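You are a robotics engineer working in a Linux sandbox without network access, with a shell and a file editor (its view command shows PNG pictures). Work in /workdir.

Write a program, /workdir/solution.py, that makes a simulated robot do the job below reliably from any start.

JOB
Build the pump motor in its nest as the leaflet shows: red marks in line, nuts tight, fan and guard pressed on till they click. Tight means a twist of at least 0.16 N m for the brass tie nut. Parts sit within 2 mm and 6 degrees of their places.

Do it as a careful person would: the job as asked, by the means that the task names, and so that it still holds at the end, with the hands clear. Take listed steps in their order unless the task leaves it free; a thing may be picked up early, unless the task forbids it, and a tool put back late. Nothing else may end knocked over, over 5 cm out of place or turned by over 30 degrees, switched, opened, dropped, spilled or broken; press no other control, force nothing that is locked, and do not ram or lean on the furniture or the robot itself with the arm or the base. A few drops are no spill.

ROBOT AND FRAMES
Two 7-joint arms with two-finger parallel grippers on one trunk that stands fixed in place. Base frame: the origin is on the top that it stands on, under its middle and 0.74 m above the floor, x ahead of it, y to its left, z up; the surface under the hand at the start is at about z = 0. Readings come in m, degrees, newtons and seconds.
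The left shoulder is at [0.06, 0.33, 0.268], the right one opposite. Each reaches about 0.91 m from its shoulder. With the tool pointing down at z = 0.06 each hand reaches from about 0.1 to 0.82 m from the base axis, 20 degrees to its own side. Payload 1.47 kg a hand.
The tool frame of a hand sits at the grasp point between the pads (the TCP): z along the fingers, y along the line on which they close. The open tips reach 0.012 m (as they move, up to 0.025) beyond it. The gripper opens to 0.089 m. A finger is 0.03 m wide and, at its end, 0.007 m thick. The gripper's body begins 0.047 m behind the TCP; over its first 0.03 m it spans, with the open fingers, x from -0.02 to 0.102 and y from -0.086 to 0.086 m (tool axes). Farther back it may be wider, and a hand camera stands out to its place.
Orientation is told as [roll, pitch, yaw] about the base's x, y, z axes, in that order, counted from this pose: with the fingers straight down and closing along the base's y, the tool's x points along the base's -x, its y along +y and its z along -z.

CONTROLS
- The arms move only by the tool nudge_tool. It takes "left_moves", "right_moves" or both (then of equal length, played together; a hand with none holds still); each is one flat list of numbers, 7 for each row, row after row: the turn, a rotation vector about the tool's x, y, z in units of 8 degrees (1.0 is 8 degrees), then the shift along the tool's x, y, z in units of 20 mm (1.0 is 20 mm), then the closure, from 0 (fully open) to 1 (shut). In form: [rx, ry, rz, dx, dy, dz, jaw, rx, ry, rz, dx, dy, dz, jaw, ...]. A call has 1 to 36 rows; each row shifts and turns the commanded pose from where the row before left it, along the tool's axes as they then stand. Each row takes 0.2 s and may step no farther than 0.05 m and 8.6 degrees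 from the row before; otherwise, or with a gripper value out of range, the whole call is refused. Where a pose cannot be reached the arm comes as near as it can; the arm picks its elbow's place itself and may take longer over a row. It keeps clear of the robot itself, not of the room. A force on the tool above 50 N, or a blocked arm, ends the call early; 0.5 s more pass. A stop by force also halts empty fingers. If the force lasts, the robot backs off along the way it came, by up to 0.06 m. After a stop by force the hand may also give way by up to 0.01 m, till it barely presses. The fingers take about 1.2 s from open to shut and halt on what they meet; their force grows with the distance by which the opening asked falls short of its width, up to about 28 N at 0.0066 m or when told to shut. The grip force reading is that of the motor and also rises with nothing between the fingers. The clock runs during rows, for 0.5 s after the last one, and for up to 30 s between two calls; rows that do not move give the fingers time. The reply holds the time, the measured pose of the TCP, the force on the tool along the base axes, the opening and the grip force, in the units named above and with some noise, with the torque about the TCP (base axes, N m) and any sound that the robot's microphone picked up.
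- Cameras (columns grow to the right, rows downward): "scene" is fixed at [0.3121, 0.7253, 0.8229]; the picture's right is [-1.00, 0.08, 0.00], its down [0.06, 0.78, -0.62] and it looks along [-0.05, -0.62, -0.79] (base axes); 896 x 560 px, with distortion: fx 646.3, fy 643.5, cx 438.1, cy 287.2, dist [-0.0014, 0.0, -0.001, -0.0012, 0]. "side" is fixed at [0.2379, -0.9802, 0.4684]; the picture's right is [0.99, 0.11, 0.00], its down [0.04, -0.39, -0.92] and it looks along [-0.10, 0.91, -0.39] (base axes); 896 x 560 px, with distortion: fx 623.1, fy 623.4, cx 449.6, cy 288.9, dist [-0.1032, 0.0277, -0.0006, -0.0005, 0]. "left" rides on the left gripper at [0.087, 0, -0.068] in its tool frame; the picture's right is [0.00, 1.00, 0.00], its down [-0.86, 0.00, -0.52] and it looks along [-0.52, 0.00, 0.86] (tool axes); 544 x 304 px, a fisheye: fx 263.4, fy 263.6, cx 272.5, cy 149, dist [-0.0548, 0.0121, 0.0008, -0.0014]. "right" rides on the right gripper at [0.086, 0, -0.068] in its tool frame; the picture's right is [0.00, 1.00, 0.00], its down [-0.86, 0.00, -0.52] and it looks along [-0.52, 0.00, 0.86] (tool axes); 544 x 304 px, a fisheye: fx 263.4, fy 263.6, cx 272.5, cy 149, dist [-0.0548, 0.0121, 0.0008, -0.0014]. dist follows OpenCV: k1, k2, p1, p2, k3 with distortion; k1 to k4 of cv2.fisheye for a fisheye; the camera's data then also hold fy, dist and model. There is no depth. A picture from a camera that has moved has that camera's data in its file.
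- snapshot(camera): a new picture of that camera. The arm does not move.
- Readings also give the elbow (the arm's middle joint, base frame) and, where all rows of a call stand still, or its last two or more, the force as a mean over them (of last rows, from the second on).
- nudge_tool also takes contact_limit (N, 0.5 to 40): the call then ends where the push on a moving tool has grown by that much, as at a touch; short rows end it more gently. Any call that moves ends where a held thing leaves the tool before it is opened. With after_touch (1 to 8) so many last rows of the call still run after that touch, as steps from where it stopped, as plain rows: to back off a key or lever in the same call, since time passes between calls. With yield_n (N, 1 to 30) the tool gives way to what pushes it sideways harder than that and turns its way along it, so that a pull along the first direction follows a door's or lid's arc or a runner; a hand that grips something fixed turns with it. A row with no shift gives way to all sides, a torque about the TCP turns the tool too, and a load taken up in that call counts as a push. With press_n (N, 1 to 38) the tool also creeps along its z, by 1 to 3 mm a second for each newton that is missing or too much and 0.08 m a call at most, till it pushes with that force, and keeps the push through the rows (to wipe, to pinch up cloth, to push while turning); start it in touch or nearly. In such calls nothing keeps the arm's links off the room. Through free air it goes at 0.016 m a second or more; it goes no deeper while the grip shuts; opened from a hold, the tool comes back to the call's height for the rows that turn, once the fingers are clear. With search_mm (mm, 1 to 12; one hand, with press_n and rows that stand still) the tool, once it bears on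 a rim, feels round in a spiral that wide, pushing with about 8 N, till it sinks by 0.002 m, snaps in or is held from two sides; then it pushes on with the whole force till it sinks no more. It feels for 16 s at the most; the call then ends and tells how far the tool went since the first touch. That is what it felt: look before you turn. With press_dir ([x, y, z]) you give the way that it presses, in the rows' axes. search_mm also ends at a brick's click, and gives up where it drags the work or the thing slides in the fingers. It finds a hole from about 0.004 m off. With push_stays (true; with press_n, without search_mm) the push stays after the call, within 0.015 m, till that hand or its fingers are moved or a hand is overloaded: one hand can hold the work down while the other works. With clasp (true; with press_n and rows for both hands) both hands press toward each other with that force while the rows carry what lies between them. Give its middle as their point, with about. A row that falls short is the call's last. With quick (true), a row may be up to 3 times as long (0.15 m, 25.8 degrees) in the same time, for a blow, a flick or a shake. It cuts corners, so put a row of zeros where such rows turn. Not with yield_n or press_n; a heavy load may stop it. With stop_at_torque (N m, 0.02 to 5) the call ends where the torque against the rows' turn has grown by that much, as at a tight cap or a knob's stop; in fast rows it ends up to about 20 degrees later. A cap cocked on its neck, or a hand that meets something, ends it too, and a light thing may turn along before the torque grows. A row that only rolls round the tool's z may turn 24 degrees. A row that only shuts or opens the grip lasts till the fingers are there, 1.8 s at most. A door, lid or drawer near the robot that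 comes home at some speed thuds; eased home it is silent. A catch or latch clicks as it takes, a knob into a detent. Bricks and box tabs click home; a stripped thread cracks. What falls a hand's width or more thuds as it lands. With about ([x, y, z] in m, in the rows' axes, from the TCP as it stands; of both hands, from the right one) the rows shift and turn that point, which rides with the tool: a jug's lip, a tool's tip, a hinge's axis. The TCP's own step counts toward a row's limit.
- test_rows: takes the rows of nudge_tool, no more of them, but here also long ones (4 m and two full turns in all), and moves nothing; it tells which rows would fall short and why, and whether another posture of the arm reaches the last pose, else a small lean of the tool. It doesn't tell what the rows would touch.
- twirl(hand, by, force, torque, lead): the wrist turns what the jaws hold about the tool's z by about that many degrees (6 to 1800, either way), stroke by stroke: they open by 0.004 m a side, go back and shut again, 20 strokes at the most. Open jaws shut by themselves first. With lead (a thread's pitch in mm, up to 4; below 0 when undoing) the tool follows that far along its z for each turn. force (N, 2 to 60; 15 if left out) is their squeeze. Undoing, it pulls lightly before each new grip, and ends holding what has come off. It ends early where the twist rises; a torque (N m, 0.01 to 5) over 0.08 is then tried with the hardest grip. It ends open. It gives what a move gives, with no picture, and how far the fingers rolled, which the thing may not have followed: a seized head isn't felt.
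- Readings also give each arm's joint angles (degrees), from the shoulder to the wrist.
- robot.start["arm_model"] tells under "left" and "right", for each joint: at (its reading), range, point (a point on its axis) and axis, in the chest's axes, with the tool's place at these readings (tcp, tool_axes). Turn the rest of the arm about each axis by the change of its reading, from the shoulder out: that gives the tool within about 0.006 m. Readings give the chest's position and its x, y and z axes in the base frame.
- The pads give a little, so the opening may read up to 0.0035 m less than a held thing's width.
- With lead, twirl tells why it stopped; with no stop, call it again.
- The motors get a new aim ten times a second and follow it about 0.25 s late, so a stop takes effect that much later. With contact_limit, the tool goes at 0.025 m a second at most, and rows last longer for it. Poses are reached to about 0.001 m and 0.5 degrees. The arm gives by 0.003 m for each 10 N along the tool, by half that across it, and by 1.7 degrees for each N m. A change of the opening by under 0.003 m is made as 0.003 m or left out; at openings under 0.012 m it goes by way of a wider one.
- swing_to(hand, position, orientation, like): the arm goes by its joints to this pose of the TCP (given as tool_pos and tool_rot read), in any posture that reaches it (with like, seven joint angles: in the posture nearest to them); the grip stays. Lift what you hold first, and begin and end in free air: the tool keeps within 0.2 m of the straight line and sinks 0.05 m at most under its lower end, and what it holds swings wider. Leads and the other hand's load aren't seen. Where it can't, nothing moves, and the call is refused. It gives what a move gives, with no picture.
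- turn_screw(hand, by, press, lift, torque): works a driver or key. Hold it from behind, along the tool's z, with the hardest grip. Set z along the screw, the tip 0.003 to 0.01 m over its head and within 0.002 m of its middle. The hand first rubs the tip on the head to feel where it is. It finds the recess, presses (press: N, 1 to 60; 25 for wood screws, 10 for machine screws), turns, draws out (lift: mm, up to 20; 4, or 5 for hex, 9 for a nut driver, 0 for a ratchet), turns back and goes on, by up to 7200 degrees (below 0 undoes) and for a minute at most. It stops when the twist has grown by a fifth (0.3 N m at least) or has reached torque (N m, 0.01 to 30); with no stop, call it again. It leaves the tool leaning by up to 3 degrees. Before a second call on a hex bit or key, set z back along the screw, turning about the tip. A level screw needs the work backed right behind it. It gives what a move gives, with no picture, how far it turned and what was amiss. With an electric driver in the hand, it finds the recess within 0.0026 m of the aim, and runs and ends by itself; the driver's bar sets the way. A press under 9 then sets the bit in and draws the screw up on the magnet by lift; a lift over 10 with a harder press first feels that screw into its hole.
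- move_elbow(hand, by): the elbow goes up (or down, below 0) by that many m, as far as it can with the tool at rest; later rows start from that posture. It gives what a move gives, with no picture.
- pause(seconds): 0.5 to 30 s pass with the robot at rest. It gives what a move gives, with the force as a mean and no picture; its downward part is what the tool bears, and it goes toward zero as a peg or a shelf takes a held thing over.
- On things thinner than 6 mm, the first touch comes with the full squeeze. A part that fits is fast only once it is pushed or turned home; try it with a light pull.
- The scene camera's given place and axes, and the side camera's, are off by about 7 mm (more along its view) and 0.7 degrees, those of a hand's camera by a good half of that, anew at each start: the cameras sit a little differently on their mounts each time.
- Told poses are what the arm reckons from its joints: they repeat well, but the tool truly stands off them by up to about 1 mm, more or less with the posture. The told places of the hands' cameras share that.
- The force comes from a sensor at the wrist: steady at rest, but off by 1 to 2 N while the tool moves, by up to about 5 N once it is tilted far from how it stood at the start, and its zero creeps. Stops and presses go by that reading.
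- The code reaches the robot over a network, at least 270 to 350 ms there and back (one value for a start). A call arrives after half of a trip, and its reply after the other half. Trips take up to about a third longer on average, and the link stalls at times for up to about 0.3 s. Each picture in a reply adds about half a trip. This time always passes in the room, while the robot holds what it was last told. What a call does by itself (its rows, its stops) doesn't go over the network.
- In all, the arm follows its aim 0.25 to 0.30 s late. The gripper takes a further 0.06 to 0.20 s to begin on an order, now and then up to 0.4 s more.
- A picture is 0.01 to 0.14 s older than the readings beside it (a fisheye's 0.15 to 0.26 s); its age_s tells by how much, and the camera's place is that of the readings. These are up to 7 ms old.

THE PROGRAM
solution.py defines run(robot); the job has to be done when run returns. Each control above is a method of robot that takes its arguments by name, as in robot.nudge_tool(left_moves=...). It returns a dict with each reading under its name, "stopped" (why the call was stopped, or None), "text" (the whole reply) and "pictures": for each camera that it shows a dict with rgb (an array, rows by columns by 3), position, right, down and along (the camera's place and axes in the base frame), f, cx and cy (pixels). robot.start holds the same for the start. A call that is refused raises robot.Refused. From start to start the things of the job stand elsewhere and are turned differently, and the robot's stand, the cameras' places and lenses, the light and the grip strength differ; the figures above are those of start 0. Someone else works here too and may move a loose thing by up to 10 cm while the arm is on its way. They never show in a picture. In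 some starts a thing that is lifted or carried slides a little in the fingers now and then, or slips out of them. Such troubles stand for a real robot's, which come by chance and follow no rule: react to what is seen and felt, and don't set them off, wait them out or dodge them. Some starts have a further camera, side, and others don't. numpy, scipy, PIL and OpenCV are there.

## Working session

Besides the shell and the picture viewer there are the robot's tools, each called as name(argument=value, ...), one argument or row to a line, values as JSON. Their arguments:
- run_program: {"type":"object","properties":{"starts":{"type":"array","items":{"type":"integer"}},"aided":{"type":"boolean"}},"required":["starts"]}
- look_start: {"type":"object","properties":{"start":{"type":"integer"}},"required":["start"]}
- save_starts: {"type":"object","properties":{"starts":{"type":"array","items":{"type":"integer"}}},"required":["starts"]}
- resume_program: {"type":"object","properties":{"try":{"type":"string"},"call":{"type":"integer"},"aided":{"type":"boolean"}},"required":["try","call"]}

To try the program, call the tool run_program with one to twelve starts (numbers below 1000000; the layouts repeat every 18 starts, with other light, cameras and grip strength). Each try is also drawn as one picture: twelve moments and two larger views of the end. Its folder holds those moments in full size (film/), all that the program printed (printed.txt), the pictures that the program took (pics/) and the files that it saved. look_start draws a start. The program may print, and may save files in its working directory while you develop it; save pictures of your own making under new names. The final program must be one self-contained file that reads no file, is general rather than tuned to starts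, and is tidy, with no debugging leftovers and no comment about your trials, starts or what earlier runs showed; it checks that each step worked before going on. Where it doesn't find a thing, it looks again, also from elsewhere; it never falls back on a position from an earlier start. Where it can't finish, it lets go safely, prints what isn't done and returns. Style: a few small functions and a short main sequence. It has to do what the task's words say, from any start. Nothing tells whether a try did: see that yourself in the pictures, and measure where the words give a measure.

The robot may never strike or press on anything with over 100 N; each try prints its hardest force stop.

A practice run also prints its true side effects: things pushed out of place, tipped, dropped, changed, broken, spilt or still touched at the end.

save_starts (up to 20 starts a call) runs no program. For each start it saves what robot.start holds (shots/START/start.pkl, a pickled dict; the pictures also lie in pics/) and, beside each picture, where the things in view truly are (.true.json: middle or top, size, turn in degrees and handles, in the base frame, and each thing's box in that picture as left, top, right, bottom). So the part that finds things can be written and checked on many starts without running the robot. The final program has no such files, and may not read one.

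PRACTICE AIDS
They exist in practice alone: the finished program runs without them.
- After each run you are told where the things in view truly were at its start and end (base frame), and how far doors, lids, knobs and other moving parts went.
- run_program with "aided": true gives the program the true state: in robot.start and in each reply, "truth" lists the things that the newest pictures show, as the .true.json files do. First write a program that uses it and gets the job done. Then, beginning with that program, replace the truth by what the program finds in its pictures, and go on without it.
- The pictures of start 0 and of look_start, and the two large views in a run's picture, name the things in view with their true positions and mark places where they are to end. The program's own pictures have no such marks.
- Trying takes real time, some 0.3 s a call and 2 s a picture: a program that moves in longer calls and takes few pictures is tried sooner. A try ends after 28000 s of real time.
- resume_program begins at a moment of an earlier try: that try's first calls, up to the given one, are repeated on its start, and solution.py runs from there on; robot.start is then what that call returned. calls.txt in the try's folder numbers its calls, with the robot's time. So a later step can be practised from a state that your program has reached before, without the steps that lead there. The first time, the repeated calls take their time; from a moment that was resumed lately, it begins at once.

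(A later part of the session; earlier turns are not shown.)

```bash
cd /workdir; cat src/p6_* src/p5_*
```

```text
# ---------------------------------------------------------------- finding and measuring parts

SURVEY = [(x * (-1) ** row - 0.03, y, 0) for row, y in enumerate(np.linspace(0.5, -0.5, 6)) for x in (0.13, -0.13)]
SEARCH = [(x, y, 0) for x in (-0.28, -0.06, 0.16) for y in np.linspace(-0.66, 0.66, 7)]


def fit_part(views, thing, aside, up, rock):
    """The worth and the place of a part's outline, within so many mm aside and up, and degrees of tilt."""
    outline = thing.kind.outline if thing.outline is None else thing.outline
    worth, pose = fit_pose(views, outline, thing.pose, (aside, aside, up, rock, rock, 3 if thing.kind.period else 0.01))
    return worth, Thing(thing.kind, pose)


def judge(views, thing, free=False):
    """How sure it is that a part is about there (1 is sure enough), and its exact place. If free, it may rise and tilt."""
    alike, thing = refine(views, thing, (2.5, 2.5, 2 * free, 7 * free, 7 * free, 6), 6 if free else 4)
    if thing.outline is None:
        return alike / 0.5 * thing.possible, thing
    period = thing.kind.period or 1
    spreads, spins = (2, 3, 5) if free else (2, 0.2, 0.05), lattice(yaw=wrap(np.arange(0, period, 3), period))
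    pose = scan_outline(views, thing.outline, fit_part(views, thing, *spreads)[1].pose @ spins)
    worth, thing = fit_part(views, Thing(thing.kind, pose), *spreads)
    return np.sqrt(max(alike, 0) * worth) / 0.48 * thing.possible, thing


def measure(views, thing):
    """As judge; the part keeps its height and tilt, and the way up, unless the views clearly show others."""
    if thing.kind.underside is not None:
        flipped = judge(views, thing.flipped)
        thing = flipped[1] if flipped[0] > max(judge(views, thing)[0], 1) else thing
    free = judge(views, thing, free=True)
    kept = judge(views, free[1].levelled if free[1].plain else thing)
    return free if not free[1].plain and free[0] > max(kept[0] + 0.15, 0.9) else kept


def surest(findings):
    return max(findings, key=lambda finding: finding[0], default=(0, None))


def inspect(cell, kind, spot, rests):
    """Looks for a part round a spot; from two more sides where it doesn't plainly stand there. Returns as judge."""
    views = [cell.look_at(spot * [1, 1, 0])]
    if views[0] is None:
        return 0, None
    search = [(views[0], spot, 0.13)]
    best = surest(judge(views, thing) for _, thing in recognise(views, kind, [kind.rest], search)[:3])
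    if best[0] >= 1:
        return best
    on_nest = [shifted(rest, NEST_TOP * UP) for rest in rests if apart(spot, cell.nest[:3, 3]) < 0.12]
    found = recognise(views, kind, rests + on_nest, search)
    if not found or found[0][0] < 0.3:
        return best
    spot, heading = found[0][1].centre, yaw_of(views[0].tool)
    for toward in (heading + 60, heading - 60):
        places = [(aside, toward + more, 0) for aside in (0.1, 0.15) for more in (0, 45, -45)]
        views += filter(None, [cell.look_at(spot, places=places, arms=[views[0].arm])])
    return surest([best] + [measure(views, thing) for thing in [thing for _, thing in found if apart(thing.centre, spot) < 0.025][:4]])


def hints(views, kind, rests, count):
    """So many spots, well apart, at which the views hint at a part."""
    spots = []
    for alike, thing in recognise(views, kind, rests, [(view, view.eye, 0.55 * view.eye[2]) for view in views]):
        spots += [thing.centre] * bool(alike > 0.2 and all(apart(thing.centre, spot) > 0.04 for spot in spots))
    return spots[:count]


def leads(cell, kind, last, survey):
    """Spots at which to look for a part, and how it may lie: where it was last, where a survey hints at it, then all over."""
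    if last:
        yield last.centre, kind.any_way
    for rests in ([kind.rest], kind.standing):
        yield from ((spot, kind.standing) for spot in hints(survey, kind, rests, 3))
    for area in sorted(carry(cell.nest, SEARCH), key=lambda area: apart(area, last.centre if last else cell.nest[:3, 3])):
        views = list(filter(None, [cell.look_at(area, 0.1)]))
        yield from ((spot, kind.any_way) for spot in hints(views, kind, kind.any_way, 2))


def locate(cell, kind, survey=()):
    """Finds a part that is not yet known. The longer nothing better turns up, the less sure a find has to be."""
    last = next((thing for thing in cell.lost if thing.kind is kind), None)
    finds, visited = [], []
    for spot, rests in leads(cell, kind, last, survey):
        if all(apart(spot, each) > 0.04 or len(rests) > tried for each, tried in visited):
            sure, thing = inspect(cell, kind, spot, rests)
            visited.append((spot, len(rests)))
            if sure > 0.7:
                finds.append((sure * 0.75 ** sum(apart(thing.centre, each) < 0.025 for each in cell.blanks), thing))
        if surest(finds)[0] >= np.clip(1.12 - 0.04 * len(visited), 0.75, 1):
            break
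    if not finds:
        raise Trouble(f"the {kind.name} can't be found")
    cell.lost = [thing for thing in cell.lost if thing is not last]
    cell.things.append(surest(finds)[1])
    return cell.things[-1]


def whereabouts(cell, kind):
    """The part of a kind that was handled last; it is looked for if it is lost."""
    if any(thing.kind is kind for thing in cell.lost):
        return locate(cell, kind)
    return [thing for thing in cell.things if thing.kind is kind][-1]


def confirm(cell, thing, finding):
    """Updates a part's place from a finding, or counts the part as lost."""
    if finding[0] < max(0.6 - 0.07 * cell.doubts, 0.35):
        cell.lose(thing)
        cell.doubts += 1
        raise Mishap(f"the {thing.kind.name} is not where it was")
    cell.things.remove(thing)
    cell.things.append(finding[1])
    return finding[1]


def in_sight(view, outline, pose, cylinders):
    """The part of an outline that no cylinder hides."""
    return outline[visible(carry(pose, outline[:, :3]), view.eye, cylinders)]


def motor_outline(cell, view, hiding, kinds=None):
    """The edges of the motor as far as it is built, or else of the nest, that a view shows past some cylinders."""
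    if not cell.built:
        return placed(in_sight(view, NEST, cell.nest, hiding), inv(cell.motor) @ cell.nest)
    shown = []
    for index, (thing, step) in enumerate(zip(cell.built, STEPS)):
        covers = np.concatenate([hiding] + [thing.cylinders for thing in cell.built[index + 1:]])
        if kinds is None or thing.kind in kinds:
            shown.append(placed(in_sight(view, thing.kind.outline, cell.motor @ step.seat, covers), step.seat))
    return np.concatenate(shown)


def sight_motor(cell, view, held=None):
    """The worth and the motor's pose as a view shows it past a held part."""
    outline = motor_outline(cell, view, Thing(held.kind, view.tool @ held.pose).cylinders if held else MAST)
    steps = np.arange(-3, 3.1, 0.75)
    pose = scan_outline([view], outline, cell.motor @ lattice(x=steps, y=steps, yaw=(0, -2, 2)))
    return fit_pose([view], outline, pose, (1.5, 1.5, 0.01, 0.01, 0.01, 1.5), (2, 1.5, 1, 1))


def seated(cell, view, step):
    """Whether a view shows a part at its seat rather than well above it."""
    seat = sight_motor(cell, view)[1] @ step.seat
    pose = scan_outline([view], step.kind.outline, seat @ lattice(x=(0, -0.6, 0.6), y=(0, -0.6, 0.6), z=range(-1, 12)))
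    worth, thing = fit_part([view], Thing(step.kind, pose), 0.5, 1, 0.05)
    return worth > 0.15 and thing.position[2] - seat[2, 3] < 7 * MM


def mark_angle(cell, view):
    """By how many degrees a view shows the eccentric's red mark turned out of line."""
    motor, outline = sight_motor(cell, view)[1], motor_outline(cell, view, MAST, (ECCENTRIC, RED_BEARING))
    poses = motor @ lattice(yaw=range(360))
    red = sample(redness(view.blurred(1)), view.pixels(carry(poses, MM * np.array([(21, 0, 88.3), (22.5, 0, 88.3)]))))
    middle = ndimage.gaussian_filter1d(red.sum(1), 5, mode="wrap").argmax()
    steps = np.arange(-2.5, 2.6, 0.5)
    pose = scan_outline([view], outline, poses[middle] @ lattice(x=steps, y=steps, yaw=range(-8, 9, 2)))
    pose = fit_pose([view], outline, pose, (1, 1, 0.01, 0.01, 0.01, 3), (1.5, 1, 1))[1]
    return yaw_of(inv(motor + cell.nest @ upright([0, 0, 0], -90)) @ pose)


def find_nest(cell):
    """Finds the nest and, behind it, the leaflet; where they don't show, the hands look round from higher up."""
    views = [View(picture) for picture in cell.robot.start["pictures"].values()]
    for heading in (0, 50, -50, None):
        score, nest = spot_nest(views)
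        if score > 0.05:
            turned = [nest @ upright([0, 0, 0], degrees) for degrees in (0, 90, -90) if abs(yaw_of(nest) + degrees) < 75]
            score, cell.leaflet, cell.nest = surest((*fit_leaflet(views, each), each) for each in turned)
            if score > 0.25 * len(views):
                return
        if heading is None:
            raise Trouble("the nest and the leaflet can't be found")
        for arm in cell.arms:
            arm.move(tool_pose([0.3, 0.2 * arm.side, 0.4], yaw_of(arm.pose) + heading, 10))
        views = [arm.look() for arm in cell.arms] + [View(cell.robot.snapshot(camera="scene")["pictures"]["scene"])]


def calibrate_cameras(cell):
    """Learns from views of the nest how each hand's camera truly sits, and where the nest is. Returns some of the views."""
    for arm in cell.arms:
        middle, views = cell.nest[:3, 3], []
        for twist, higher, aside in ((-135, 0, 0), (-45, 0, 0), (0, 0.09, 0), (0, 0, 0.11), (45, 0, 0), (135, 0, 0)):
            heading = bearing(middle - arm.shoulder) + twist
            places = [(aside + more, heading + toward, up) for more in (0, 0.06) for toward in (0, 90, 180, 270) for up in (0, 0.05)]
            views += filter(None, [cell.look_at(middle, higher, places, [arm], [heading + more for more in (0, -20, 20)])])
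        if len(views) < 2:
            raise Trouble(f"the {arm.name} hand can't look at the nest")
        arm.mount, cell.nest, worth = calibrate(views, cell.nest)
        if worth < 0.2:
            raise Trouble(f"the {arm.name} camera doesn't show the nest clearly")
    cell.motor = cell.nest @ upright([0, 0, 0], -90)
    for view in views:
        view.pose = view.tool @ view.arm.mount
    return views[:2] + views[4:5]

# ---------------------------------------------------------------- the work cell

# Obstacles are upright cylinders: x, y, radius, bottom, top.
MAST = np.array([(0, 0, 0.049, 0, 0.085)]
                + [(x, 0, 0.031, 0.083, 0.112) for x in np.linspace(-0.085, 0.05, 6)]
                + [(0.01 - 0.18 * z, 0, 0.025, z - 0.03, z + 0.03) for z in np.arange(0.14, 0.8, 0.06)])
ARM_FOOT = np.array([(0, 0, 0.065, 0, 0.015), (0, 0, 0.05, 0, 0.2), (0, 0, 0.07, 0.2, 0.33), (-0.06, 0, 0.025, 0, 0.07)])
FOOT_CORES = np.array([(0.016, 0, 0, 0.06, 0.06), (-0.025, 0, 0, 0.06, 0.06)])
UPPER_ARM = np.array([(0, 0, 0.1, 0.2, 0.55)])
LEAFLET = np.array([0.193, 0.42, 0.265])
WALL_BEHIND_NEST = 0.46
LEAST_ROOM = 0.012
JOINT_SWEEP = np.radians([0.5, 0.5, 0.3, 0.4, 0.25, 0.3, 0.1])
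CHART_STEP = 5 * MM
CHART = grid([0.25, 0, 0], 0.85, CHART_STEP)


def distance_to(balls, cylinders):
    """The room that is left between each ball and its nearest cylinder."""
    aside = np.hypot(balls[:, :1] - cylinders[:, 0], balls[:, 1:2] - cylinders[:, 1]) - cylinders[:, 2]
    above = np.maximum(balls[:, 2:3] - cylinders[:, 4], cylinders[:, 3] - balls[:, 2:3])
    room = np.where((aside > 0) & (above > 0), np.hypot(aside, above), np.maximum(aside, above))
    return room.min(1) - balls[:, 3]


def around(balls):
    """Cylinders round balls."""
    x, y, z, radius = balls.T
    return np.column_stack([x, y, radius, z - radius, z + radius])


def visible(points, eye, cylinders):
    """Which of some points no cylinder hides from an eye."""
    rays = points + np.linspace(0.01, 0.8, 40)[:, None, None] * (eye - points)
    room = distance_to(np.c_[rays.reshape(-1, 3), np.zeros(rays.size // 3)], cylinders)
    return room.reshape(len(rays), -1).min(0) > 0.5 * MM


class Cell:
    """The robot and what it knows of the bench."""

    def __init__(self, robot):
        self.robot, self.reading = robot, robot.start
        self.arms = [Arm(self, name) for name in ("left", "right")]
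        self.nest = self.leaflet = self.motor = None
        self.things = []        # the loose parts whose places are known
        self.lost = []          # where parts were last that have to be looked for
        self.built = []         # the parts that are home
        self.spoilt = []        # arms and tool poses with which a grasp failed
        self.blanks = []        # places where the fingers shut on nothing
        self.refused = []       # arms and places that they couldn't swing to
        self.doubts = 0         # how often the part in question didn't show where it was thought to be
        self.clicks = 0
        self.shown = None       # the latest view of the motor past an empty hand
        self.covered = np.ones(CHART.shape[:2], np.float32)     # 0 where the bench was seen bare

    def call(self, control, **arguments):
        self.reading = getattr(self.robot, control)(**arguments)
        self.clicks += "snap" in self.reading["text"].partition("heard")[2]
        for arm in self.arms:
            arm.check_hold()
        return self.reading

    def other(self, arm):
        return self.arms[arm is self.arms[0]]

    @property
    def ceiling(self):
        """The height that clears every loose part, wherever it stands."""
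        return max(step.kind.height for step in STEPS[min(len(self.built), len(STEPS) - 1):]) + 6 * MM

    def lose(self, thing):
        self.things.remove(thing)
        self.lost.append(thing)

    def step_of(self, kind):
        return next(step for step in STEPS[len(self.built):] if step.kind is kind)

    def obstacles(self, things=(), arm=None):
        """Cylinders for the robot's stand and some things. A swinging arm keeps off its own foot, and well off the other."""
        feet = [ARM_FOOT + [*each.shoulder[:2], (0.015 if each is arm else 0.04) * bool(arm), 0, 0] for each in self.arms]
        return np.concatenate([MAST] + feet + [thing.cylinders for thing in things])

    def shunned(self, arm):
        """Cylinders for what the robot keeps an arm clear of even in slow moves."""
        return np.concatenate([MAST, np.concatenate([ARM_FOOT, UPPER_ARM]) + [*self.other(arm).shoulder[:2], 0, 0, 0]])

    def others(self, thing=None):
        return [each for each in self.things + self.built if each is not thing]

    def screen(self, view, sought=None):
        """Leaves the robot, the leaflet and the known parts out of a view, but not a sought part before them."""
        deep, wide, high = LEAFLET
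        face = [(deep * (up - 1) / 2, aside * wide, up * high)
                for up in np.linspace(0.06, 0.94, 12) for aside in np.linspace(-0.465, 0.465, 16)]
        links = [arm.balls(arm.joints)[1][:6 - 2 * (arm is view.arm)] * [1, 1, 1, 0.85] for arm in self.arms]
        balls = np.concatenate([np.column_stack([carry(self.leaflet, face), np.full(len(face), 0.016)]), *links])
        solids, whole = self.obstacles(self.others(sought)), view.usable.copy()
        view.hide(np.concatenate([around(balls), solids]))
        self.chart(copy.copy(view))
        shown = sought.balls[visible(sought.balls[:, :3], view.eye, solids), :3] if sought else []
        if len(shown):
            halo = (shown[:, None] + 2 * MM * CIRCLE).reshape(-1, 3)
            view.usable = np.maximum(view.usable, whole * cv2.fillConvexPoly(0 * whole, view.silhouette(halo), 1))
        return view

    def chart(self, view):
        """Notes where a view shows bare bench. The bench under a part that lies plainly on it counts as bare."""
        view.usable = view.usable.copy()
        for thing in self.others() + [arm.load for arm in self.arms if arm.held]:
            view.hide(thing.cylinders, 6 * MM)
        near = norm(CHART[..., :2] - view.eye[:2], axis=-1) < 0.65 * view.eye[2]
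        bare, seen = view.bare(CHART[near])
        covered, points = np.where(seen, ~bare, self.covered[near]), np.c_[CHART[near], 0 * seen]
        for thing in self.things:
            covered *= not thing.plain or distance_to(points, thing.cylinders * [1, 1, 1, 0, 1]) > 4 * MM
        self.covered[near] = covered

    def crowding(self, balls):
        """The share of the low ones among these balls that come down on something else than bare bench."""
        low = balls[balls[:, 2] - balls[:, 3] < 0.03]
        rims = low[:, None, :2] + (low[:, None, 3:] + 2 * MM) * [(1, 0), (-1, 0), (0, 1), (0, -1)]
        return float(np.mean(sample(self.covered, (rims - CHART[0, 0, :2])[..., ::-1] / CHART_STEP))) if len(low) else 0.0

    def room_at_wall(self, balls):
        """The room that is left to the wall and to the leaflet before it."""
        x, y, z = carry(inv(self.leaflet), balls[:, :3]).T
        deep, wide, high = LEAFLET
        slope = (z * deep - (x + deep / 2) * high) / np.hypot(deep, high)
        leaflet = np.max([slope, np.abs(y) - wide / 2, z - high, np.abs(x) - deep / 2], 0) - 0.012
        wall = WALL_BEHIND_NEST - carry(inv(self.nest), balls[:, :3])[:, 0]
        return float(np.min(np.minimum(wall, leaflet) - balls[:, 3]))

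    def room(self, arm, joints, obstacles, floor, shape=None):
        """The least room that an arm has in a posture."""
        hand, links = arm.balls(joints, shape)
        outer = np.concatenate([hand, links[3:]])
        return min(distance_to(outer, obstacles).min(), self.room_at_wall(np.concatenate([hand, links])),
                   np.min(outer[:, 2] - outer[:, 3]) - floor)

    def posture(self, arm, pose, obstacles, floor, margin, shape=None, **options):
        """A posture for a pose with so much room all round, or None."""
        if distance_to(moved_balls(pose, arm.shape if shape is None else shape), obstacles).min() < margin:
            return None
        joints = arm.posture(pose, **options)
        return joints if joints is not None and self.room(arm, joints, obstacles, floor, shape) >= margin else None

    def reaches(self, arm, pose, shape):
        """Whether an arm can creep to a pose. Folded to its limit, it swings its elbow aside, which needs room all round."""
        swivels = (0, 25, -25, 50, -50, 75, -75) if self.room_at_wall(np.array([[*arm.shoulder, 0.36]])) > 0 else (0,)
        return self.posture(arm, pose, self.shunned(arm), -5 * MM, 0, shape, swivels=swivels, leaning=-110) is not None

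    def room_at_feet(self, balls):
        """The room that is left to the zones round the arms' feet that the robot doesn't let a finger into."""
        return min(distance_to(balls, FOOT_CORES + [*arm.shoulder[:2], 0, 0, 0]).min() for arm in self.arms) - 0.073

    def refuses(self, arm, pose):
        return any(by is arm and norm(pose[:3, 3] - place) < 0.03 for by, place in self.refused)

    def aloft(self, arm, pose, shape=None):
        """A posture for a pose in free air, or None."""
        if self.refuses(arm, pose):
            return None
        return self.posture(arm, pose, self.obstacles(self.built, arm), self.ceiling, LEAST_ROOM, shape)

    def gateway(self, arm, pose, shape):
        """A pose that an arm can swing to, level with a given one and near it, and its posture; or None."""
        post = min(self.obstacles(), key=lambda cylinder: apart(cylinder, pose[:3, 3]) - cylinder[2])
        for aside, askew in [(0, 0), *itertools.product((0.04, 0.08, 0.12), (0, 40, -40))]:
            gate = shifted(pose, aside * direction(bearing(pose[:2, 3] - post[:2]) + askew))
            joints = self.aloft(arm, gate, shape)
            if joints is not None:
                return gate, joints
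        return None

    def route(self, arm, pose, joints):
        """Postures that lead an arm to a pose by free ways: straight, over the top, or round about."""
        other, floor = self.other(arm), self.ceiling
        obstacles = np.concatenate([self.obstacles(self.built, arm), other.cylinders(other.joints)])
        ends = [(end, self.room(arm, end, obstacles, floor) - 0.004) for end in (arm.joints, joints)]

        def free(stops, margin):
            for a, b in itertools.pairwise(stops):
                for between in np.linspace(a, b, 3 + int(np.abs(b - a) @ JOINT_SWEEP / 0.025))[1:]:
                    needed = min(margin, *(room + 0.04 * np.abs(between - end) @ JOINT_SWEEP for end, room in ends))
                    if self.room(arm, between, obstacles, floor) < needed:
                        return False
            return True

        for height in (0, 0.17, 0.22, 0.27, 0.33):
            stops = [arm.posture(shifted(end, (height - end[2, 3]) * UP))
                     for end in (arm.pose, pose) if end[2, 3] < height - 0.02]
            stops = [arm.joints] + [stop for stop in stops if stop is not None] + [joints]
            if not any(self.refuses(arm, arm.chain(stop)[0]) for stop in stops[1:-1]) and free(stops, 0.02):
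                return stops
        trees, dice = ([[arm.joints]], [[joints]]), np.random.default_rng(0)
        for attempt in range(300):
            toward = (arm.joints[0] + dice.uniform() * (joints[0] - arm.joints[0])) * np.sign(arm.axes[0, 2])
            toward += dice.normal(0, 10 + attempt / 10)
            place = arm.shoulder * [1, 1, 0] + dice.uniform(0.14, 0.45) * direction(toward) + dice.uniform(0.17, 0.5) * UP
            between = tool_pose(place, toward + dice.uniform(-160, 160))
            stop = None if self.refuses(arm, between) else arm.posture(between)
            margin = 0.02 if attempt < 60 else LEAST_ROOM
            if stop is None or self.room(arm, stop, obstacles, floor) < margin:
                continue
            joined = []
            for tree in trees:
                nearest = sorted(tree, key=lambda way: np.abs(way[-1] - stop).sum() + 40 * len(way))[:2]
                way = next((way for way in nearest if free([way[-1], stop], margin)), None)
                if way is not None:
                    tree.append(way + [stop])
                    joined.append(way)
            if len(joined) == 2:
                return joined[0] + [stop] + joined[1][::-1]
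        return None

    def travel(self, arm, pose, joints):
        """Swings an arm to a pose. Tells whether it got there."""
        stops = self.route(arm, pose, joints)
        for a, b in itertools.pairwise(stops or []):
            for stop in np.linspace(a, b, 2 + int(abs(b[0] - a[0]) / 80))[1:]:
                goal = pose if np.allclose(stop, joints) else arm.chain(stop)[0]
                try:
                    if arm.swing(goal, stop)["stopped"]:
                        return False
                except self.robot.Refused:
                    self.refused.append((arm, goal[:3, 3]))
                    return False
        return stops is not None and arm.off(pose) < 5 * MM

    def parkings(self, arm):
        """Poses and postures out of the way, as far to the arm's own side as the wall allows."""
        inward = bearing(self.nest[:3, 3] - arm.shoulder)
        for toward, radius in itertools.product((95, 70, 45, 20, 0, -20, -40), (0.42, 0.3)):
            sweep = [arm.shoulder + radius * direction(on) for on in np.linspace(inward, arm.side * toward, 8)]
            if self.room_at_wall(np.array([(x, y, 0.4, 0.09) for x, y, _ in sweep])) < 0:
                continue
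            for twist in (0, 90, -90):
                pose = tool_pose(sweep[-1] * [1, 1, 0] + 0.38 * UP, arm.side * toward + twist)
                joints = self.posture(arm, pose, self.obstacles((), arm), self.ceiling, 0.03)
                if joints is not None:
                    yield pose, joints
                    break

    def make_way(self, arm, joints):
        """Parks the other arm. Tells whether it is clear of this one's next posture."""
        other = self.other(arm)

        def apart_at(posture):
            return distance_to(np.concatenate(arm.balls(joints)), other.cylinders(posture)).min() > 0.02

        if not (other.parked and apart_at(other.joints)):
            spots = itertools.islice((spot for spot in self.parkings(other) if apart_at(spot[1])), 3)
            other.parked = any(self.travel(other, *spot) for spot in spots)
        return apart_at(other.joints)

    def look_at(self, target, higher=0.0, places=None, arms=None, headings=range(0, 360, 30)):
        """A screened view of a point from as straight above as can be, or None.

        Places for the camera are: how far aside, toward where, and how much higher still."""
        if places is None:
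            places = [(0, 0, 0), (0, 0, 0.04), (0, 0, 0.1), *itertools.product((0.05, 0.1, 0.16), range(0, 360, 45), (0, 0.06))]
        options, failures = [], 0
        for arm, heading, (aside, toward, still_higher) in itertools.product(arms or self.arms, headings, places):
            eye = np.r_[target[:2], self.ceiling + 0.135 + higher + still_higher] + aside * direction(toward)
            pitch = 20 + 50 * higher + np.degrees(np.arctan2((target - eye) @ direction(heading), eye[2] - target[2]))
            roll = abs(wrap(heading - bearing(target - arm.shoulder)))
            cost = 10 * aside + 8 * still_higher + 0.3 * arm.parked + roll / 500 + abs(apart(target, arm.shoulder) - 0.38) / 2
            options.append((cost, arm, eye, tool_pose([0, 0, 0], heading, pitch)))
        for _, arm, eye, pose in sorted(options, key=lambda option: option[0]):
            pose, sight = shifted(pose, eye - carry(pose, CAMERA)), np.linspace(eye, target, 24)
            sight = np.column_stack([sight, np.full(len(sight), 0.012)])[sight[:, 2] > target[2] + 0.04]
            joints = self.aloft(arm, pose) if distance_to(sight, self.obstacles(self.built)).min() > 0 else None
            if joints is None:
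                continue
            if self.make_way(arm, joints) and self.travel(arm, pose, joints):
                return self.screen(arm.look())
            failures += 1
            if failures == 8:
                break
        return None
```

```bash
cd /workdir; cat src/p4_* src/p7_*
```

```text
# ---------------------------------------------------------------- hand and arm

WIDEST = 0.089
CAMERA = np.array([0.087, 0.0, -0.068])
TOLD_ZERO = np.diag([-1.0, 1.0, -1.0])


def tip_reach(gap):
    """How far the fingertips stand beyond the TCP at an opening; they swing on 57 mm links."""
    return 0.0253 - 0.057 + np.sqrt(0.057 ** 2 - (gap / 2 - 0.0085) ** 2)


def finger_boxes(gap):
    """The corners of boxes round the pads and the links behind them, in the tool frame."""
    tip, half = tip_reach(gap), gap / 2
    boxes = [((-15.5, 15.5), (0, 7.5), (-40, 0.5)), ((-10, 10), (0, 14), (-45, -9)), ((-10, 10), (0, 45), (-70, -42))]
    return [np.array([(x * MM, side * (half + y * MM), tip + z * MM) for x, y, z in itertools.product(*box)])
            for side in (1, -1) for box in boxes]


@functools.cache
def hand_balls(gap):
    """Balls (x, y, z, radius) that fill out the hand, in the tool frame."""
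    finger = [(x, 3.5, z, 4) for x in (-11.5, -4, 4, 11.5) for z in (-4, -14, -28)]
    finger += [(0, 7, -16, 7), (0, 7, -30, 9), (0, 18, -48, 12), (0, 36, -66, 13)]
    body = [(0, y, -70, 26) for y in (-27, 0, 27)] + [(0, y, -120, 37) for y in (-18, 18)]
    body += [(0, 0, -170, 42), (0, 0, -230, 48), (58, 0, -102, 12), (89, 0, -81, 20), (-48, 0, -91, 17), (-48, 0, -110, 17)]
    finger = np.array(finger) * MM + [0, gap / 2, tip_reach(gap), 0]
    return np.concatenate([finger, finger * [1, -1, 1, 1], np.array(body) * MM])


def hand_shape(gap, load=None):
    return np.concatenate([hand_balls(round(gap, 3)), load.balls]) if load else hand_balls(round(gap, 3))


def moved_balls(pose, balls):
    return np.column_stack([carry(pose, balls[:, :3]), balls[:, 3]])


class Arm:
    """One arm: its readings, its kinematics and its plain moves."""

    def __init__(self, cell, name):
        self.cell, self.name = cell, name
        start = cell.robot.start
        model = start["arm_model"][name]
        chest = frame(start["chest position"], np.array(start["chest axes"]).T)
        self.at, self.limits = np.array(model["at"]), np.array(model["range"])
        self.points, self.axes = carry(chest, model["point"]), np.array(model["axis"]) @ chest[:3, :3].T
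        self.tool = chest @ frame(model["tcp"], np.array(model["tool_axes"]).T)
        self.shoulder = self.points[0]
        self.side = np.sign(self.shoulder[1])
        self.asked_gap = WIDEST
        self.mount = inv(self.pose) @ told_place(start["pictures"][name])
        self.held, self.way = None, []      # the part in the tool's frame; the points that lead back up to free air
        self.source = None                  # the way by which the held part was taken
        self.parked = self.gripping = False

    def read(self, what):
        return self.cell.reading[f"{self.name}_{what}"]

    @property
    def pose(self):
        turned = Rotation.from_euler("xyz", self.read("tool_rot"), degrees=True)
        return frame(self.read("tool_pos"), turned.as_matrix() @ TOLD_ZERO)

    @property
    def joints(self):
        return np.array(self.read("joint angles"))

    @property
    def gap(self):
        return self.read("finger_gap")

    @property
    def load(self):
        """The held part where it is now."""
        return Thing(self.held.kind, self.pose @ self.held.pose)

    @property
    def shape(self):
        return hand_shape(self.asked_gap, self.held)

    def off(self, pose):
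        return norm(self.pose[:3, 3] - pose[:3, 3])

    def chain(self, joints):
        """The tool's pose, and each joint's point and axis, at these joint angles."""
        moved, points, axes = np.eye(4), [], []
        for point, axis, change in zip(self.points, self.axes, joints - self.at):
            points.append(carry(moved, point))
            axes.append(moved[:3, :3] @ axis)
            turned = turn(axis, change)
            moved = moved @ frame(point - turned @ point, turned)
        return moved @ self.tool, np.array(points), np.array(axes)

    def solve(self, pose, joints):
        """Joint angles for a pose, from a first guess whose third joint stays; or None."""
        free = [0, 1, 3, 4, 5, 6]
        for _ in range(20):
            tool, points, axes = self.chain(joints)
            miss = np.r_[pose[:3, 3] - tool[:3, 3], 0.3 * cv2.Rodrigues(pose[:3, :3] @ tool[:3, :3].T)[0][:, 0]]
            if norm(miss) < 0.3 * MM:
                return wrap(joints - self.limits.mean(1)) + self.limits.mean(1)
            slopes = np.c_[np.cross(axes, tool[:3, 3] - points), 0.3 * axes][free]
            step = np.degrees(np.linalg.solve(slopes @ slopes.T + 1e-5 * np.eye(6), slopes @ miss))
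            joints[free] += step * min(1.0, 25 / np.abs(step).max())
        return None

    def posture(self, pose, swivels=(0, 25, -25), leaning=-68):
        """Joint angles for a pose, well within their ranges and with the upper arm leaning back no more than so; or None."""
        if norm(carry(pose, [0, 0, -0.247]) - self.shoulder) > 0.71:
            return None
        toward, sense = bearing(pose[:3, 3] - self.shoulder), np.sign(self.axes[0, 2])
        roll = sense * wrap(toward - yaw_of(pose))
        for swivel in swivels:
            joints = self.solve(pose, np.array([sense * toward - swivel, 0, swivel, 120, 0, 60, roll]))
            if joints is not None:
                spare = np.minimum(joints - self.limits[:, 0], self.limits[:, 1] - joints)
                if np.all(spare > [5, 5, 5, 0.5 if swivel else 2, 75, 5, 10]) and joints[1] > leaning and joints[3] > 42:
                    return joints
        return None

    def balls(self, joints, shape=None):
        """Balls that fill out the hand with its load, and balls for the links."""
        tool, points, _ = self.chain(joints)
        shoulder, elbow, wrist = points[1], points[3], points[5]
        links = [(*(a + t * (b - a)), 0.065) for a, b in ((shoulder, elbow), (elbow, wrist)) for t in (0.33, 0.66, 1)]
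        return moved_balls(tool, self.shape if shape is None else shape), np.array(links)

    def cylinders(self, joints):
        """Cylinders for the room that this arm claims from the other."""
        balls = np.concatenate(self.balls(joints))
        return around(balls[balls[:, 3] > 0.005] + [0, 0, 0, 0.04])

    def swing(self, pose, joints):
        told = Rotation.from_matrix(pose[:3, :3] @ TOLD_ZERO).as_euler("xyz", degrees=True)
        self.parked = False
        return self.cell.call("swing_to", hand=self.name, position=pose[:3, 3].tolist(),
                              orientation=told.tolist(), like=joints.tolist())

    def rows(self, start, pose, step, most_turn=8):
        """Rows for a straight move."""
        shift = pose[:3, 3] - start[:3, 3]
        spin = np.degrees(cv2.Rodrigues(start[:3, :3].T @ pose[:3, :3])[0][:, 0])
        count = int(np.clip(np.ceil(norm(shift) / step), max(1, np.ceil(norm(spin) / most_turn)), 30))
        rows, axes = [], start[:3, :3]
        for _ in range(count):
            rows += [*(spin / count / 8), *(axes.T @ shift / count / 0.02), self.closure]
            axes = axes @ turn(spin / count, 1)
        return [float(value) for value in rows]

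    @property
    def closure(self):
        return 1.0 if self.gripping else float(np.clip(1 - self.asked_gap / WIDEST, 0, 1))

    def still(self, count):
        return [0.0, 0.0, 0.0, 0.0, 0.0, 0.0, self.closure] * count

    def nudge(self, rows, **options):
        return self.cell.call("nudge_tool", **{f"{self.name}_moves": rows}, **options)

    def move(self, pose, step=0.04, rest=0, **options):
        return self.nudge(self.rows(self.pose, pose, step) + self.still(rest), **options)

    def rise(self, height, step=0.04, **options):
        return self.move(shifted(self.pose, height * UP), step, **options)

    def can_follow(self, poses, *row):
        rows = [value for start, end in itertools.pairwise([self.pose, *poses]) for value in self.rows(start, end, *row)]
        return "fall short" not in self.cell.robot.test_rows(**{f"{self.name}_moves": rows})["text"]

    def may_follow(self, joints, poses):
        """False where it can be told from here that the arm couldn't follow some poses from a posture."""
        sweep = [self.chain(each)[0] for each in np.linspace(self.joints, joints, 10)[1:]]
        return self.can_follow(sweep + poses, 1, 90) or not self.can_follow(sweep, 1, 90)

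    def descend(self, poses):
        """Follows poses down from free air, and keeps the way back."""
        for pose in poses:
            self.way.insert(0, self.pose[:3, 3])
            stopped = self.off(pose) > 2 * MM and self.move(pose, 5 * MM, contact_limit=10)["stopped"]
            if stopped or self.off(pose) > 5 * MM:
                raise Mishap(f"the {self.name} hand was held up on its way down")

    def withdraw(self, but=0):
        """Goes back up to free air the way it came, but for its last so many legs."""
        while len(self.way) > but:
            pose = frame(self.way[0], self.pose[:3, :3])
            for _ in range(2):
                if self.off(pose) < 2 * MM or not self.move(pose, 0.015)["stopped"]:
                    break
            self.way.pop(0)

    def open_to(self, gap):
        self.asked_gap, self.gripping, self.held = min(gap, WIDEST), False, None
        return self.nudge(self.still(1))

    def grip(self):
        self.gripping = True
        self.nudge(self.still(2))
        self.asked_gap = self.gap

    def check_hold(self):
        """Notices when the held part has slipped out."""
        if self.held and self.gap < self.asked_gap - 4 * MM:
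            load, held, self.held = self.load, self.held, None
            self.nudge(self.still(6))
            self.asked_gap = self.gap
            if self.gap < 3 * MM or self.way:
                self.cell.lost.append(load)
                self.open_to(load.kind.width * MM + 0.006)
                raise Mishap(f"the {load.kind.name} slipped out of the fingers")
            self.held = held

    def look(self):
        """A picture from the hand's camera, once the arm has come to rest."""
        self.nudge(self.still(1))
        picture = self.cell.robot.snapshot(camera=self.name)["pictures"][self.name]
        return View(picture, self)


# ---------------------------------------------------------------- planning grasps

LEAST_LEAN, MOST_LEAN = -43, 63
BY_THE_NEST = 0.15      # within this distance the motor may be in the way of a hand
DIRECT, BY_STANDING, BY_LAYING = range(3)      # a part goes home at once, or is first stood up or laid on its side
PAD_CORNERS = MM * np.array([(x, 0, z) for x in (-15, 15) for z in (0, -35)])
PAD_SHIFTS = MM * np.array([(x, 0, z) for x in range(-24, 25, 2) for z in np.arange(-14, 22, 1.0)])


@dataclass
class Way:
    """A way for an arm: a swing to a gate in free air, then straight moves through some poses toward a goal."""
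    arm: Arm
    gate: np.ndarray
    joints: np.ndarray
    poses: list
    goal: np.ndarray


@dataclass
class Taking:
    """A way to take a part."""
    way: Way
    thing: Thing
    grasp: np.ndarray       # the tool's pose in the part's frame
    rank: int


def approach_gap(kind):
    return min(kind.width * MM + 0.016, WIDEST)


def setting(kind, axes):
    """How a hand with these axes in a part's frame sets it down, at which lean, and how far a squat part tips by itself."""
    standing, slack = lean_of(kind.rest[2, :3] @ axes), 23 * (kind.height < 0.02)
    for rank, lean in ((BY_STANDING, standing), (BY_LAYING, wrap(standing - 90)), (BY_LAYING, wrap(standing + 90))):
        if LEAST_LEAN < lean < MOST_LEAN + slack:
            return rank, min(lean, 60), max(lean - 60, 0)
    return None, 0, 0


def grasp_of(kind, axes, ups, least=None):
    """The tool's pose in a part's frame with the pads on it, and clear of the bench with any of these ways up; or None.

    The pads lie well on the part or, if a least cover is given, reach no farther ahead than that takes."""
    reach = tip_reach(kind.width * MM)
    if axes[2, 2] < -0.999:
        return backed(frame(np.array([kind.middle, 0, kind.tips]) * MM, axes), reach)
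    line = np.array([(kind.middle, 0, z) for z in np.arange(kind.band[0] + 0.5, kind.band[1])]) * MM
    tips = line[min(len(line) // 2, 18)] + PAD_SHIFTS @ axes.T
    corners = tips[:, None] + PAD_CORNERS @ axes.T
    clear = corners[..., 2].min(1) > (kind.ledge + 1.4) * MM
    for up in ups:
        clear &= (corners @ up).min(1) > np.min(kind.skin @ up) + 1.4 * MM
    x, _, z = np.moveaxis((line - tips[:, None]) @ axes, -1, 0) / MM
    cover = np.clip(np.min([15 - np.abs(x), -z, z + 30], 0), 0, 6).sum(1)
    clear &= cover >= (least or max(5, 0.6 * np.max(clear * cover)))
    costs = tips @ (axes[:, 2] - ups[0] * (ups[0] @ axes[:, 2])) if least else 30 * norm(PAD_SHIFTS, axis=1) - cover
    hand, solid = hand_shape(approach_gap(kind)), Thing(kind, frame())
    for index in sorted(np.flatnonzero(clear), key=costs.__getitem__):
        grasp = backed(frame(tips[index], axes), reach)
        if distance_to(moved_balls(grasp, hand[hand[:, 3] > 0.01]), solid.cylinders).min() > 1.5 * MM:
            return grasp
    return None


def grasps(thing, rank, hemmed):
    """The grasps of one rank that a hand can get at a part as it lies: the part, the grasp and how awkward it is.

    For a part that is hemmed in, there are more of them, and shallow ones too."""
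    kind, depths = thing.kind, ((None, 0), (14, 0.3), (4, 0.9))[:3 if hemmed and rank > DIRECT else 1]
    pitches = range(-180, 180, 10 if kind.headings is ANY_WAY and thing.plain and not hemmed else 5)
    for thing, heading, pitch in itertools.product([thing, thing.flipped][:1 + kind.reversible], kind.headings, pitches):
        axes = tool_pose([0, 0, 0], heading, pitch)[:3, :3]
        up, (result, lean, tip) = thing.pose[2, :3] @ axes, setting(kind, axes)
        suits = thing.plain and pitch == 0 if rank == DIRECT else result == rank
        if suits and LEAST_LEAN < lean_of(up) < MOST_LEAN and abs(up[1]) < (0.7 if pitch == 0 else 0.14):
            for least, shallow in depths:
                grasp = grasp_of(kind, axes, [axes @ up, axes @ tool_pose([0, 0, 0], 0, lean)[2, :3]], least)
                if grasp is not None:
                    yield thing, grasp, abs(lean_of(up)) / 40 + abs(lean) / 40 + tip / 15 + abs(up[1]) + shallow


def way_down(cell, arm, goal, held, obstacles, shut=False):
    """The way down to a low pose, clear for the open or shut hand and for the held part; or None.

    It is upright, or else ends along the fingers. Its poses are one high up and one from where the camera shows the part."""
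    hand, stand = hand_shape(0 if shut else approach_gap(held.kind)), cell.obstacles()
    if distance_to(moved_balls(goal, hand), obstacles).min() < 1.5 * MM or not cell.reaches(arm, goal, hand):
        return None
    shape = np.concatenate([hand, held.balls])
    over = np.max(carry(goal, held.balls[:, :3])[:, 2]) + 0.03 - carry(goal, [0, 0, 0.025])[2]
    for bend in [shifted(goal, over * UP)] + [shifted(backed(goal, back), 4 * MM * UP) for back in (0.05, 0.09, 0.14)]:
        balls = moved_balls(bend, shape)
        high = shifted(bend, max(cell.ceiling + 0.02 - np.min(balls[:, 2] - balls[:, 3]), 0.04) * UP)
        poses = np.concatenate([np.linspace(goal, bend, 8)[1:], np.linspace(bend, high, 8)[1:]])
        free = (all(distance_to(moved_balls(pose, balls), solids).min() > 1.5 * MM
                    for pose in poses for balls, solids in ((hand, obstacles), (held.balls, stand)))
                and all(visible(carry(goal, held.balls[::3, :3]), carry(pose, CAMERA), stand).mean() > 0.7 for pose in (high, bend)))
        gateway = free and cell.reaches(arm, bend, hand) and cell.reaches(arm, high, hand) and cell.gateway(arm, high, shape)
        if gateway:
            return Way(arm, *gateway, [high, bend], goal)
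    return None


def fittings(cell, step, arm, held):
    """Ways to bring a held part home, best first. Their poses are beside the seat, high over it, and just over the motor."""
    obstacles = cell.obstacles([thing for thing in cell.things if thing.kind is not step.kind])
    grasp, hand = inv(held.pose), hand_shape(step.kind.width * MM + 0.006)
    bottom = step.seat[2, 3] + step.kind.skin[:, 2].min()
    low = max([thing.cylinders[:, 4].max() for thing in cell.built], default=0.02) + 0.022 - bottom
    spins = [spin for spin in range(0, 360, step.kind.period or 15)
             if np.abs(wrap(yaw_of(grasp) + spin - np.array(step.headings))).min() < 7.6]
    outward = bearing(cell.motor[:3, 3] - arm.shoulder) - yaw_of(cell.motor) - yaw_of(grasp)
    spins.sort(key=lambda spin: abs(wrap(spin - outward)))
    for (aside, leeway), spin in itertools.product(((0.045, 0.02), (0.02, 4 * MM)), spins):
        home = cell.motor @ step.seat @ upright([0, 0, 0], spin) @ grasp
        high = shifted(home, max(low, cell.ceiling + 0.02 - bottom) * UP)
        poses = [high @ frame([-aside, 0, 0]), high, shifted(home, low * UP)]
        strokes = [home @ upright([0, 0, 0], twist) for twist in (-95, -50, 50, 95) if step.kind is NUT]
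        free = (all(distance_to(moved_balls(pose, hand), obstacles).min() > room
                    for some, room in (([home, *poses], 4 * MM), (strokes, leeway)) for pose in some)
                and all(cell.reaches(arm, pose, hand) for pose in [home, *poses[:2]]))
        gateway = free and cell.gateway(arm, poses[0], hand_shape(step.kind.width * MM, held))
        if gateway:
            yield Way(arm, *gateway, poses, home)


def takings(cell, thing, worst=BY_LAYING):
    """Ways to take a part, best first. A grasp comes late if a like one has failed, and not at all if two have."""
    obstacles, hand, fits = cell.obstacles(cell.others(thing)), hand_shape(approach_gap(thing.kind)), {}
    hemmed = distance_to(thing.balls, cell.obstacles()).min() < 0.04
    for rank in range(worst + 1):
        options = []
        for (posed, grasp, awkward), arm in itertools.product(grasps(thing, rank, hemmed), cell.arms):
            pose = posed.pose @ grasp
            place, balls = pose[:3, 3], moved_balls(pose, hand)
            blame = sum(max(2 - np.abs(pose - each).sum(), 0) for by, each in cell.spoilt
                        if by is arm and apart(place, each[:3, 3]) < 0.03)
            room, reach = cell.room_at_feet(balls), apart(place, arm.shoulder)
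            tight = max(0.03 - distance_to(balls[balls[:, 3] > 0.015], cell.shunned(arm)).min(), 0) + 5 * max(4 * MM - room, 0)
            cost = (awkward + blame + 8 * cell.crowding(balls) + 40 * tight + 0.3 * arm.parked
                    + abs(wrap(yaw_of(pose) - bearing(place - arm.shoulder))) / 360 + 3 * abs(reach - 0.4) + 5 * max(0.2 - reach, 0))
            options += [(cost, arm, posed, grasp)] * bool(blame < 3.6 and room > -2 * MM)
        for _, arm, posed, grasp in sorted(options, key=lambda option: option[0]):
            held, key = Thing(thing.kind, inv(grasp)), (arm, round(yaw_of(grasp)) * bool(thing.kind.period))
            if rank == DIRECT and key not in fits:
                fits[key] = any(fittings(cell, cell.step_of(thing.kind), arm, held))
            way = (rank > DIRECT or fits[key]) and way_down(cell, arm, posed.pose @ grasp, held, obstacles)
            if way:
                yield Taking(way, posed, grasp, rank)


def pushings(cell, thing):
    """Ways to push a part into the open with the side of the shut fingers, best first."""
    hand, obstacles, options = hand_shape(0), cell.obstacles(cell.others(thing)), []
    for toward, facing, roll in itertools.product(range(0, 360, 10), (0, 180), range(-56, 57, 4)):
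        behind = thing.centre * [1, 1, 0] + 2.5 * MM * UP - (thing.kind.radius + 0.02) * direction(toward)
        start = tool_pose(behind, toward + facing) @ frame(axes=turn([1, 0, 0], roll))
        start = start @ frame([0, -7.5 * MM * np.sign(roll), -tip_reach(0)])
        shifts = np.outer(np.linspace(0, 0.075, 8), direction(toward))
        swept = np.concatenate([moved_balls(shifted(start, shift), hand) for shift in shifts])
        rooms = [distance_to(moved_balls(frame(shift), thing.balls), obstacles).min() for shift in shifts]
        room = min(cell.room_at_feet(swept), distance_to(swept, obstacles).min())
        if room > MM and min(rooms) > rooms[0] - 2 * MM and rooms[-1] > rooms[0] + 0.01:
            options.append((cell.crowding(swept) / 20 - min(room, 0.01) - rooms[-1] / 4, start, shifted(start, shifts[-1])))
    for (_, start, end), arm in itertools.product(sorted(options, key=lambda option: option[0]), cell.arms):
        way = way_down(cell, arm, start, Thing(thing.kind, inv(start) @ thing.pose), cell.obstacles(cell.others()), shut=True)
        if way and cell.reaches(arm, end, hand):
            yield replace(way, poses=[*way.poses, start], goal=end)


def bare_spots(cell, arm, kind, lean):
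    """Places on the bench at which an arm may set a part down; first the roomy ones that both hands reach with ease."""
    spots = CHART[::4, ::4].reshape(-1, 3)
    room = np.minimum(ndimage.distance_transform_edt(cell.covered < 0.5)[::4, ::4].ravel() * CHART_STEP,
                      distance_to(np.c_[spots + 0.01 * UP, 0 * spots[:, 0]], cell.obstacles(cell.others())))
    own, other, nest = (norm(spots[:, :2] - point[:2], axis=1) for point in (arm.shoulder, cell.other(arm).shoulder, cell.nest[:3, 3]))
    costs = (np.abs(own - 0.4 - 0.2 * np.sin(np.radians(lean))) + np.maximum(np.abs(other - 0.45) - 0.12, 0) + 0.3 * nest
             + 3 * np.maximum(0.2 - spots[:, 0], 0) + 6 * np.maximum(kind.radius + 0.04 - room, 0))
    order = np.argsort(costs)
    return spots[order[(room[order] > 0.035) & (nest[order] > BY_THE_NEST + 0.01)]]


def puttings(cell, arm):
    """Ways to set the held part down so that it is better to take, each with the part as it will then lie."""
    held, obstacles = arm.held, cell.obstacles(cell.others())
    rank, lean, _ = setting(held.kind, held.pose[:3, :3].T)
    rank = rank or BY_LAYING
    spots, misses, offered = bare_spots(cell, arm, held.kind, lean)[:400], 0, []
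    for choosy, spot, twist in itertools.product((True, False), spots, (0, 90, -90, 45, -45, 150, -150)):
        if choosy and misses > 60 or sum(apart(spot, each) < 0.05 for each in offered) >= 2:
            continue
        pose = tool_pose([0, 0, 0], bearing(spot - arm.shoulder) + twist, lean)
        thing = Thing(held.kind, pose @ held.pose)
        pose = shifted(pose, spot - [*thing.centre[:2], thing.balls[:, 2].min()])
        thing = Thing(held.kind, pose @ held.pose)
        balls = moved_balls(pose, hand_shape(approach_gap(held.kind), held))
        if cell.crowding(balls) or distance_to(balls, obstacles).min() < 8 * MM:
            continue
        way = way_down(cell, arm, pose, held, obstacles)
        if way and choosy and not any(takings(cell, thing.levelled if rank == BY_STANDING else thing, rank - 1)):
            misses += 1
        elif way:
            offered.append(spot)
            yield way, thing
```

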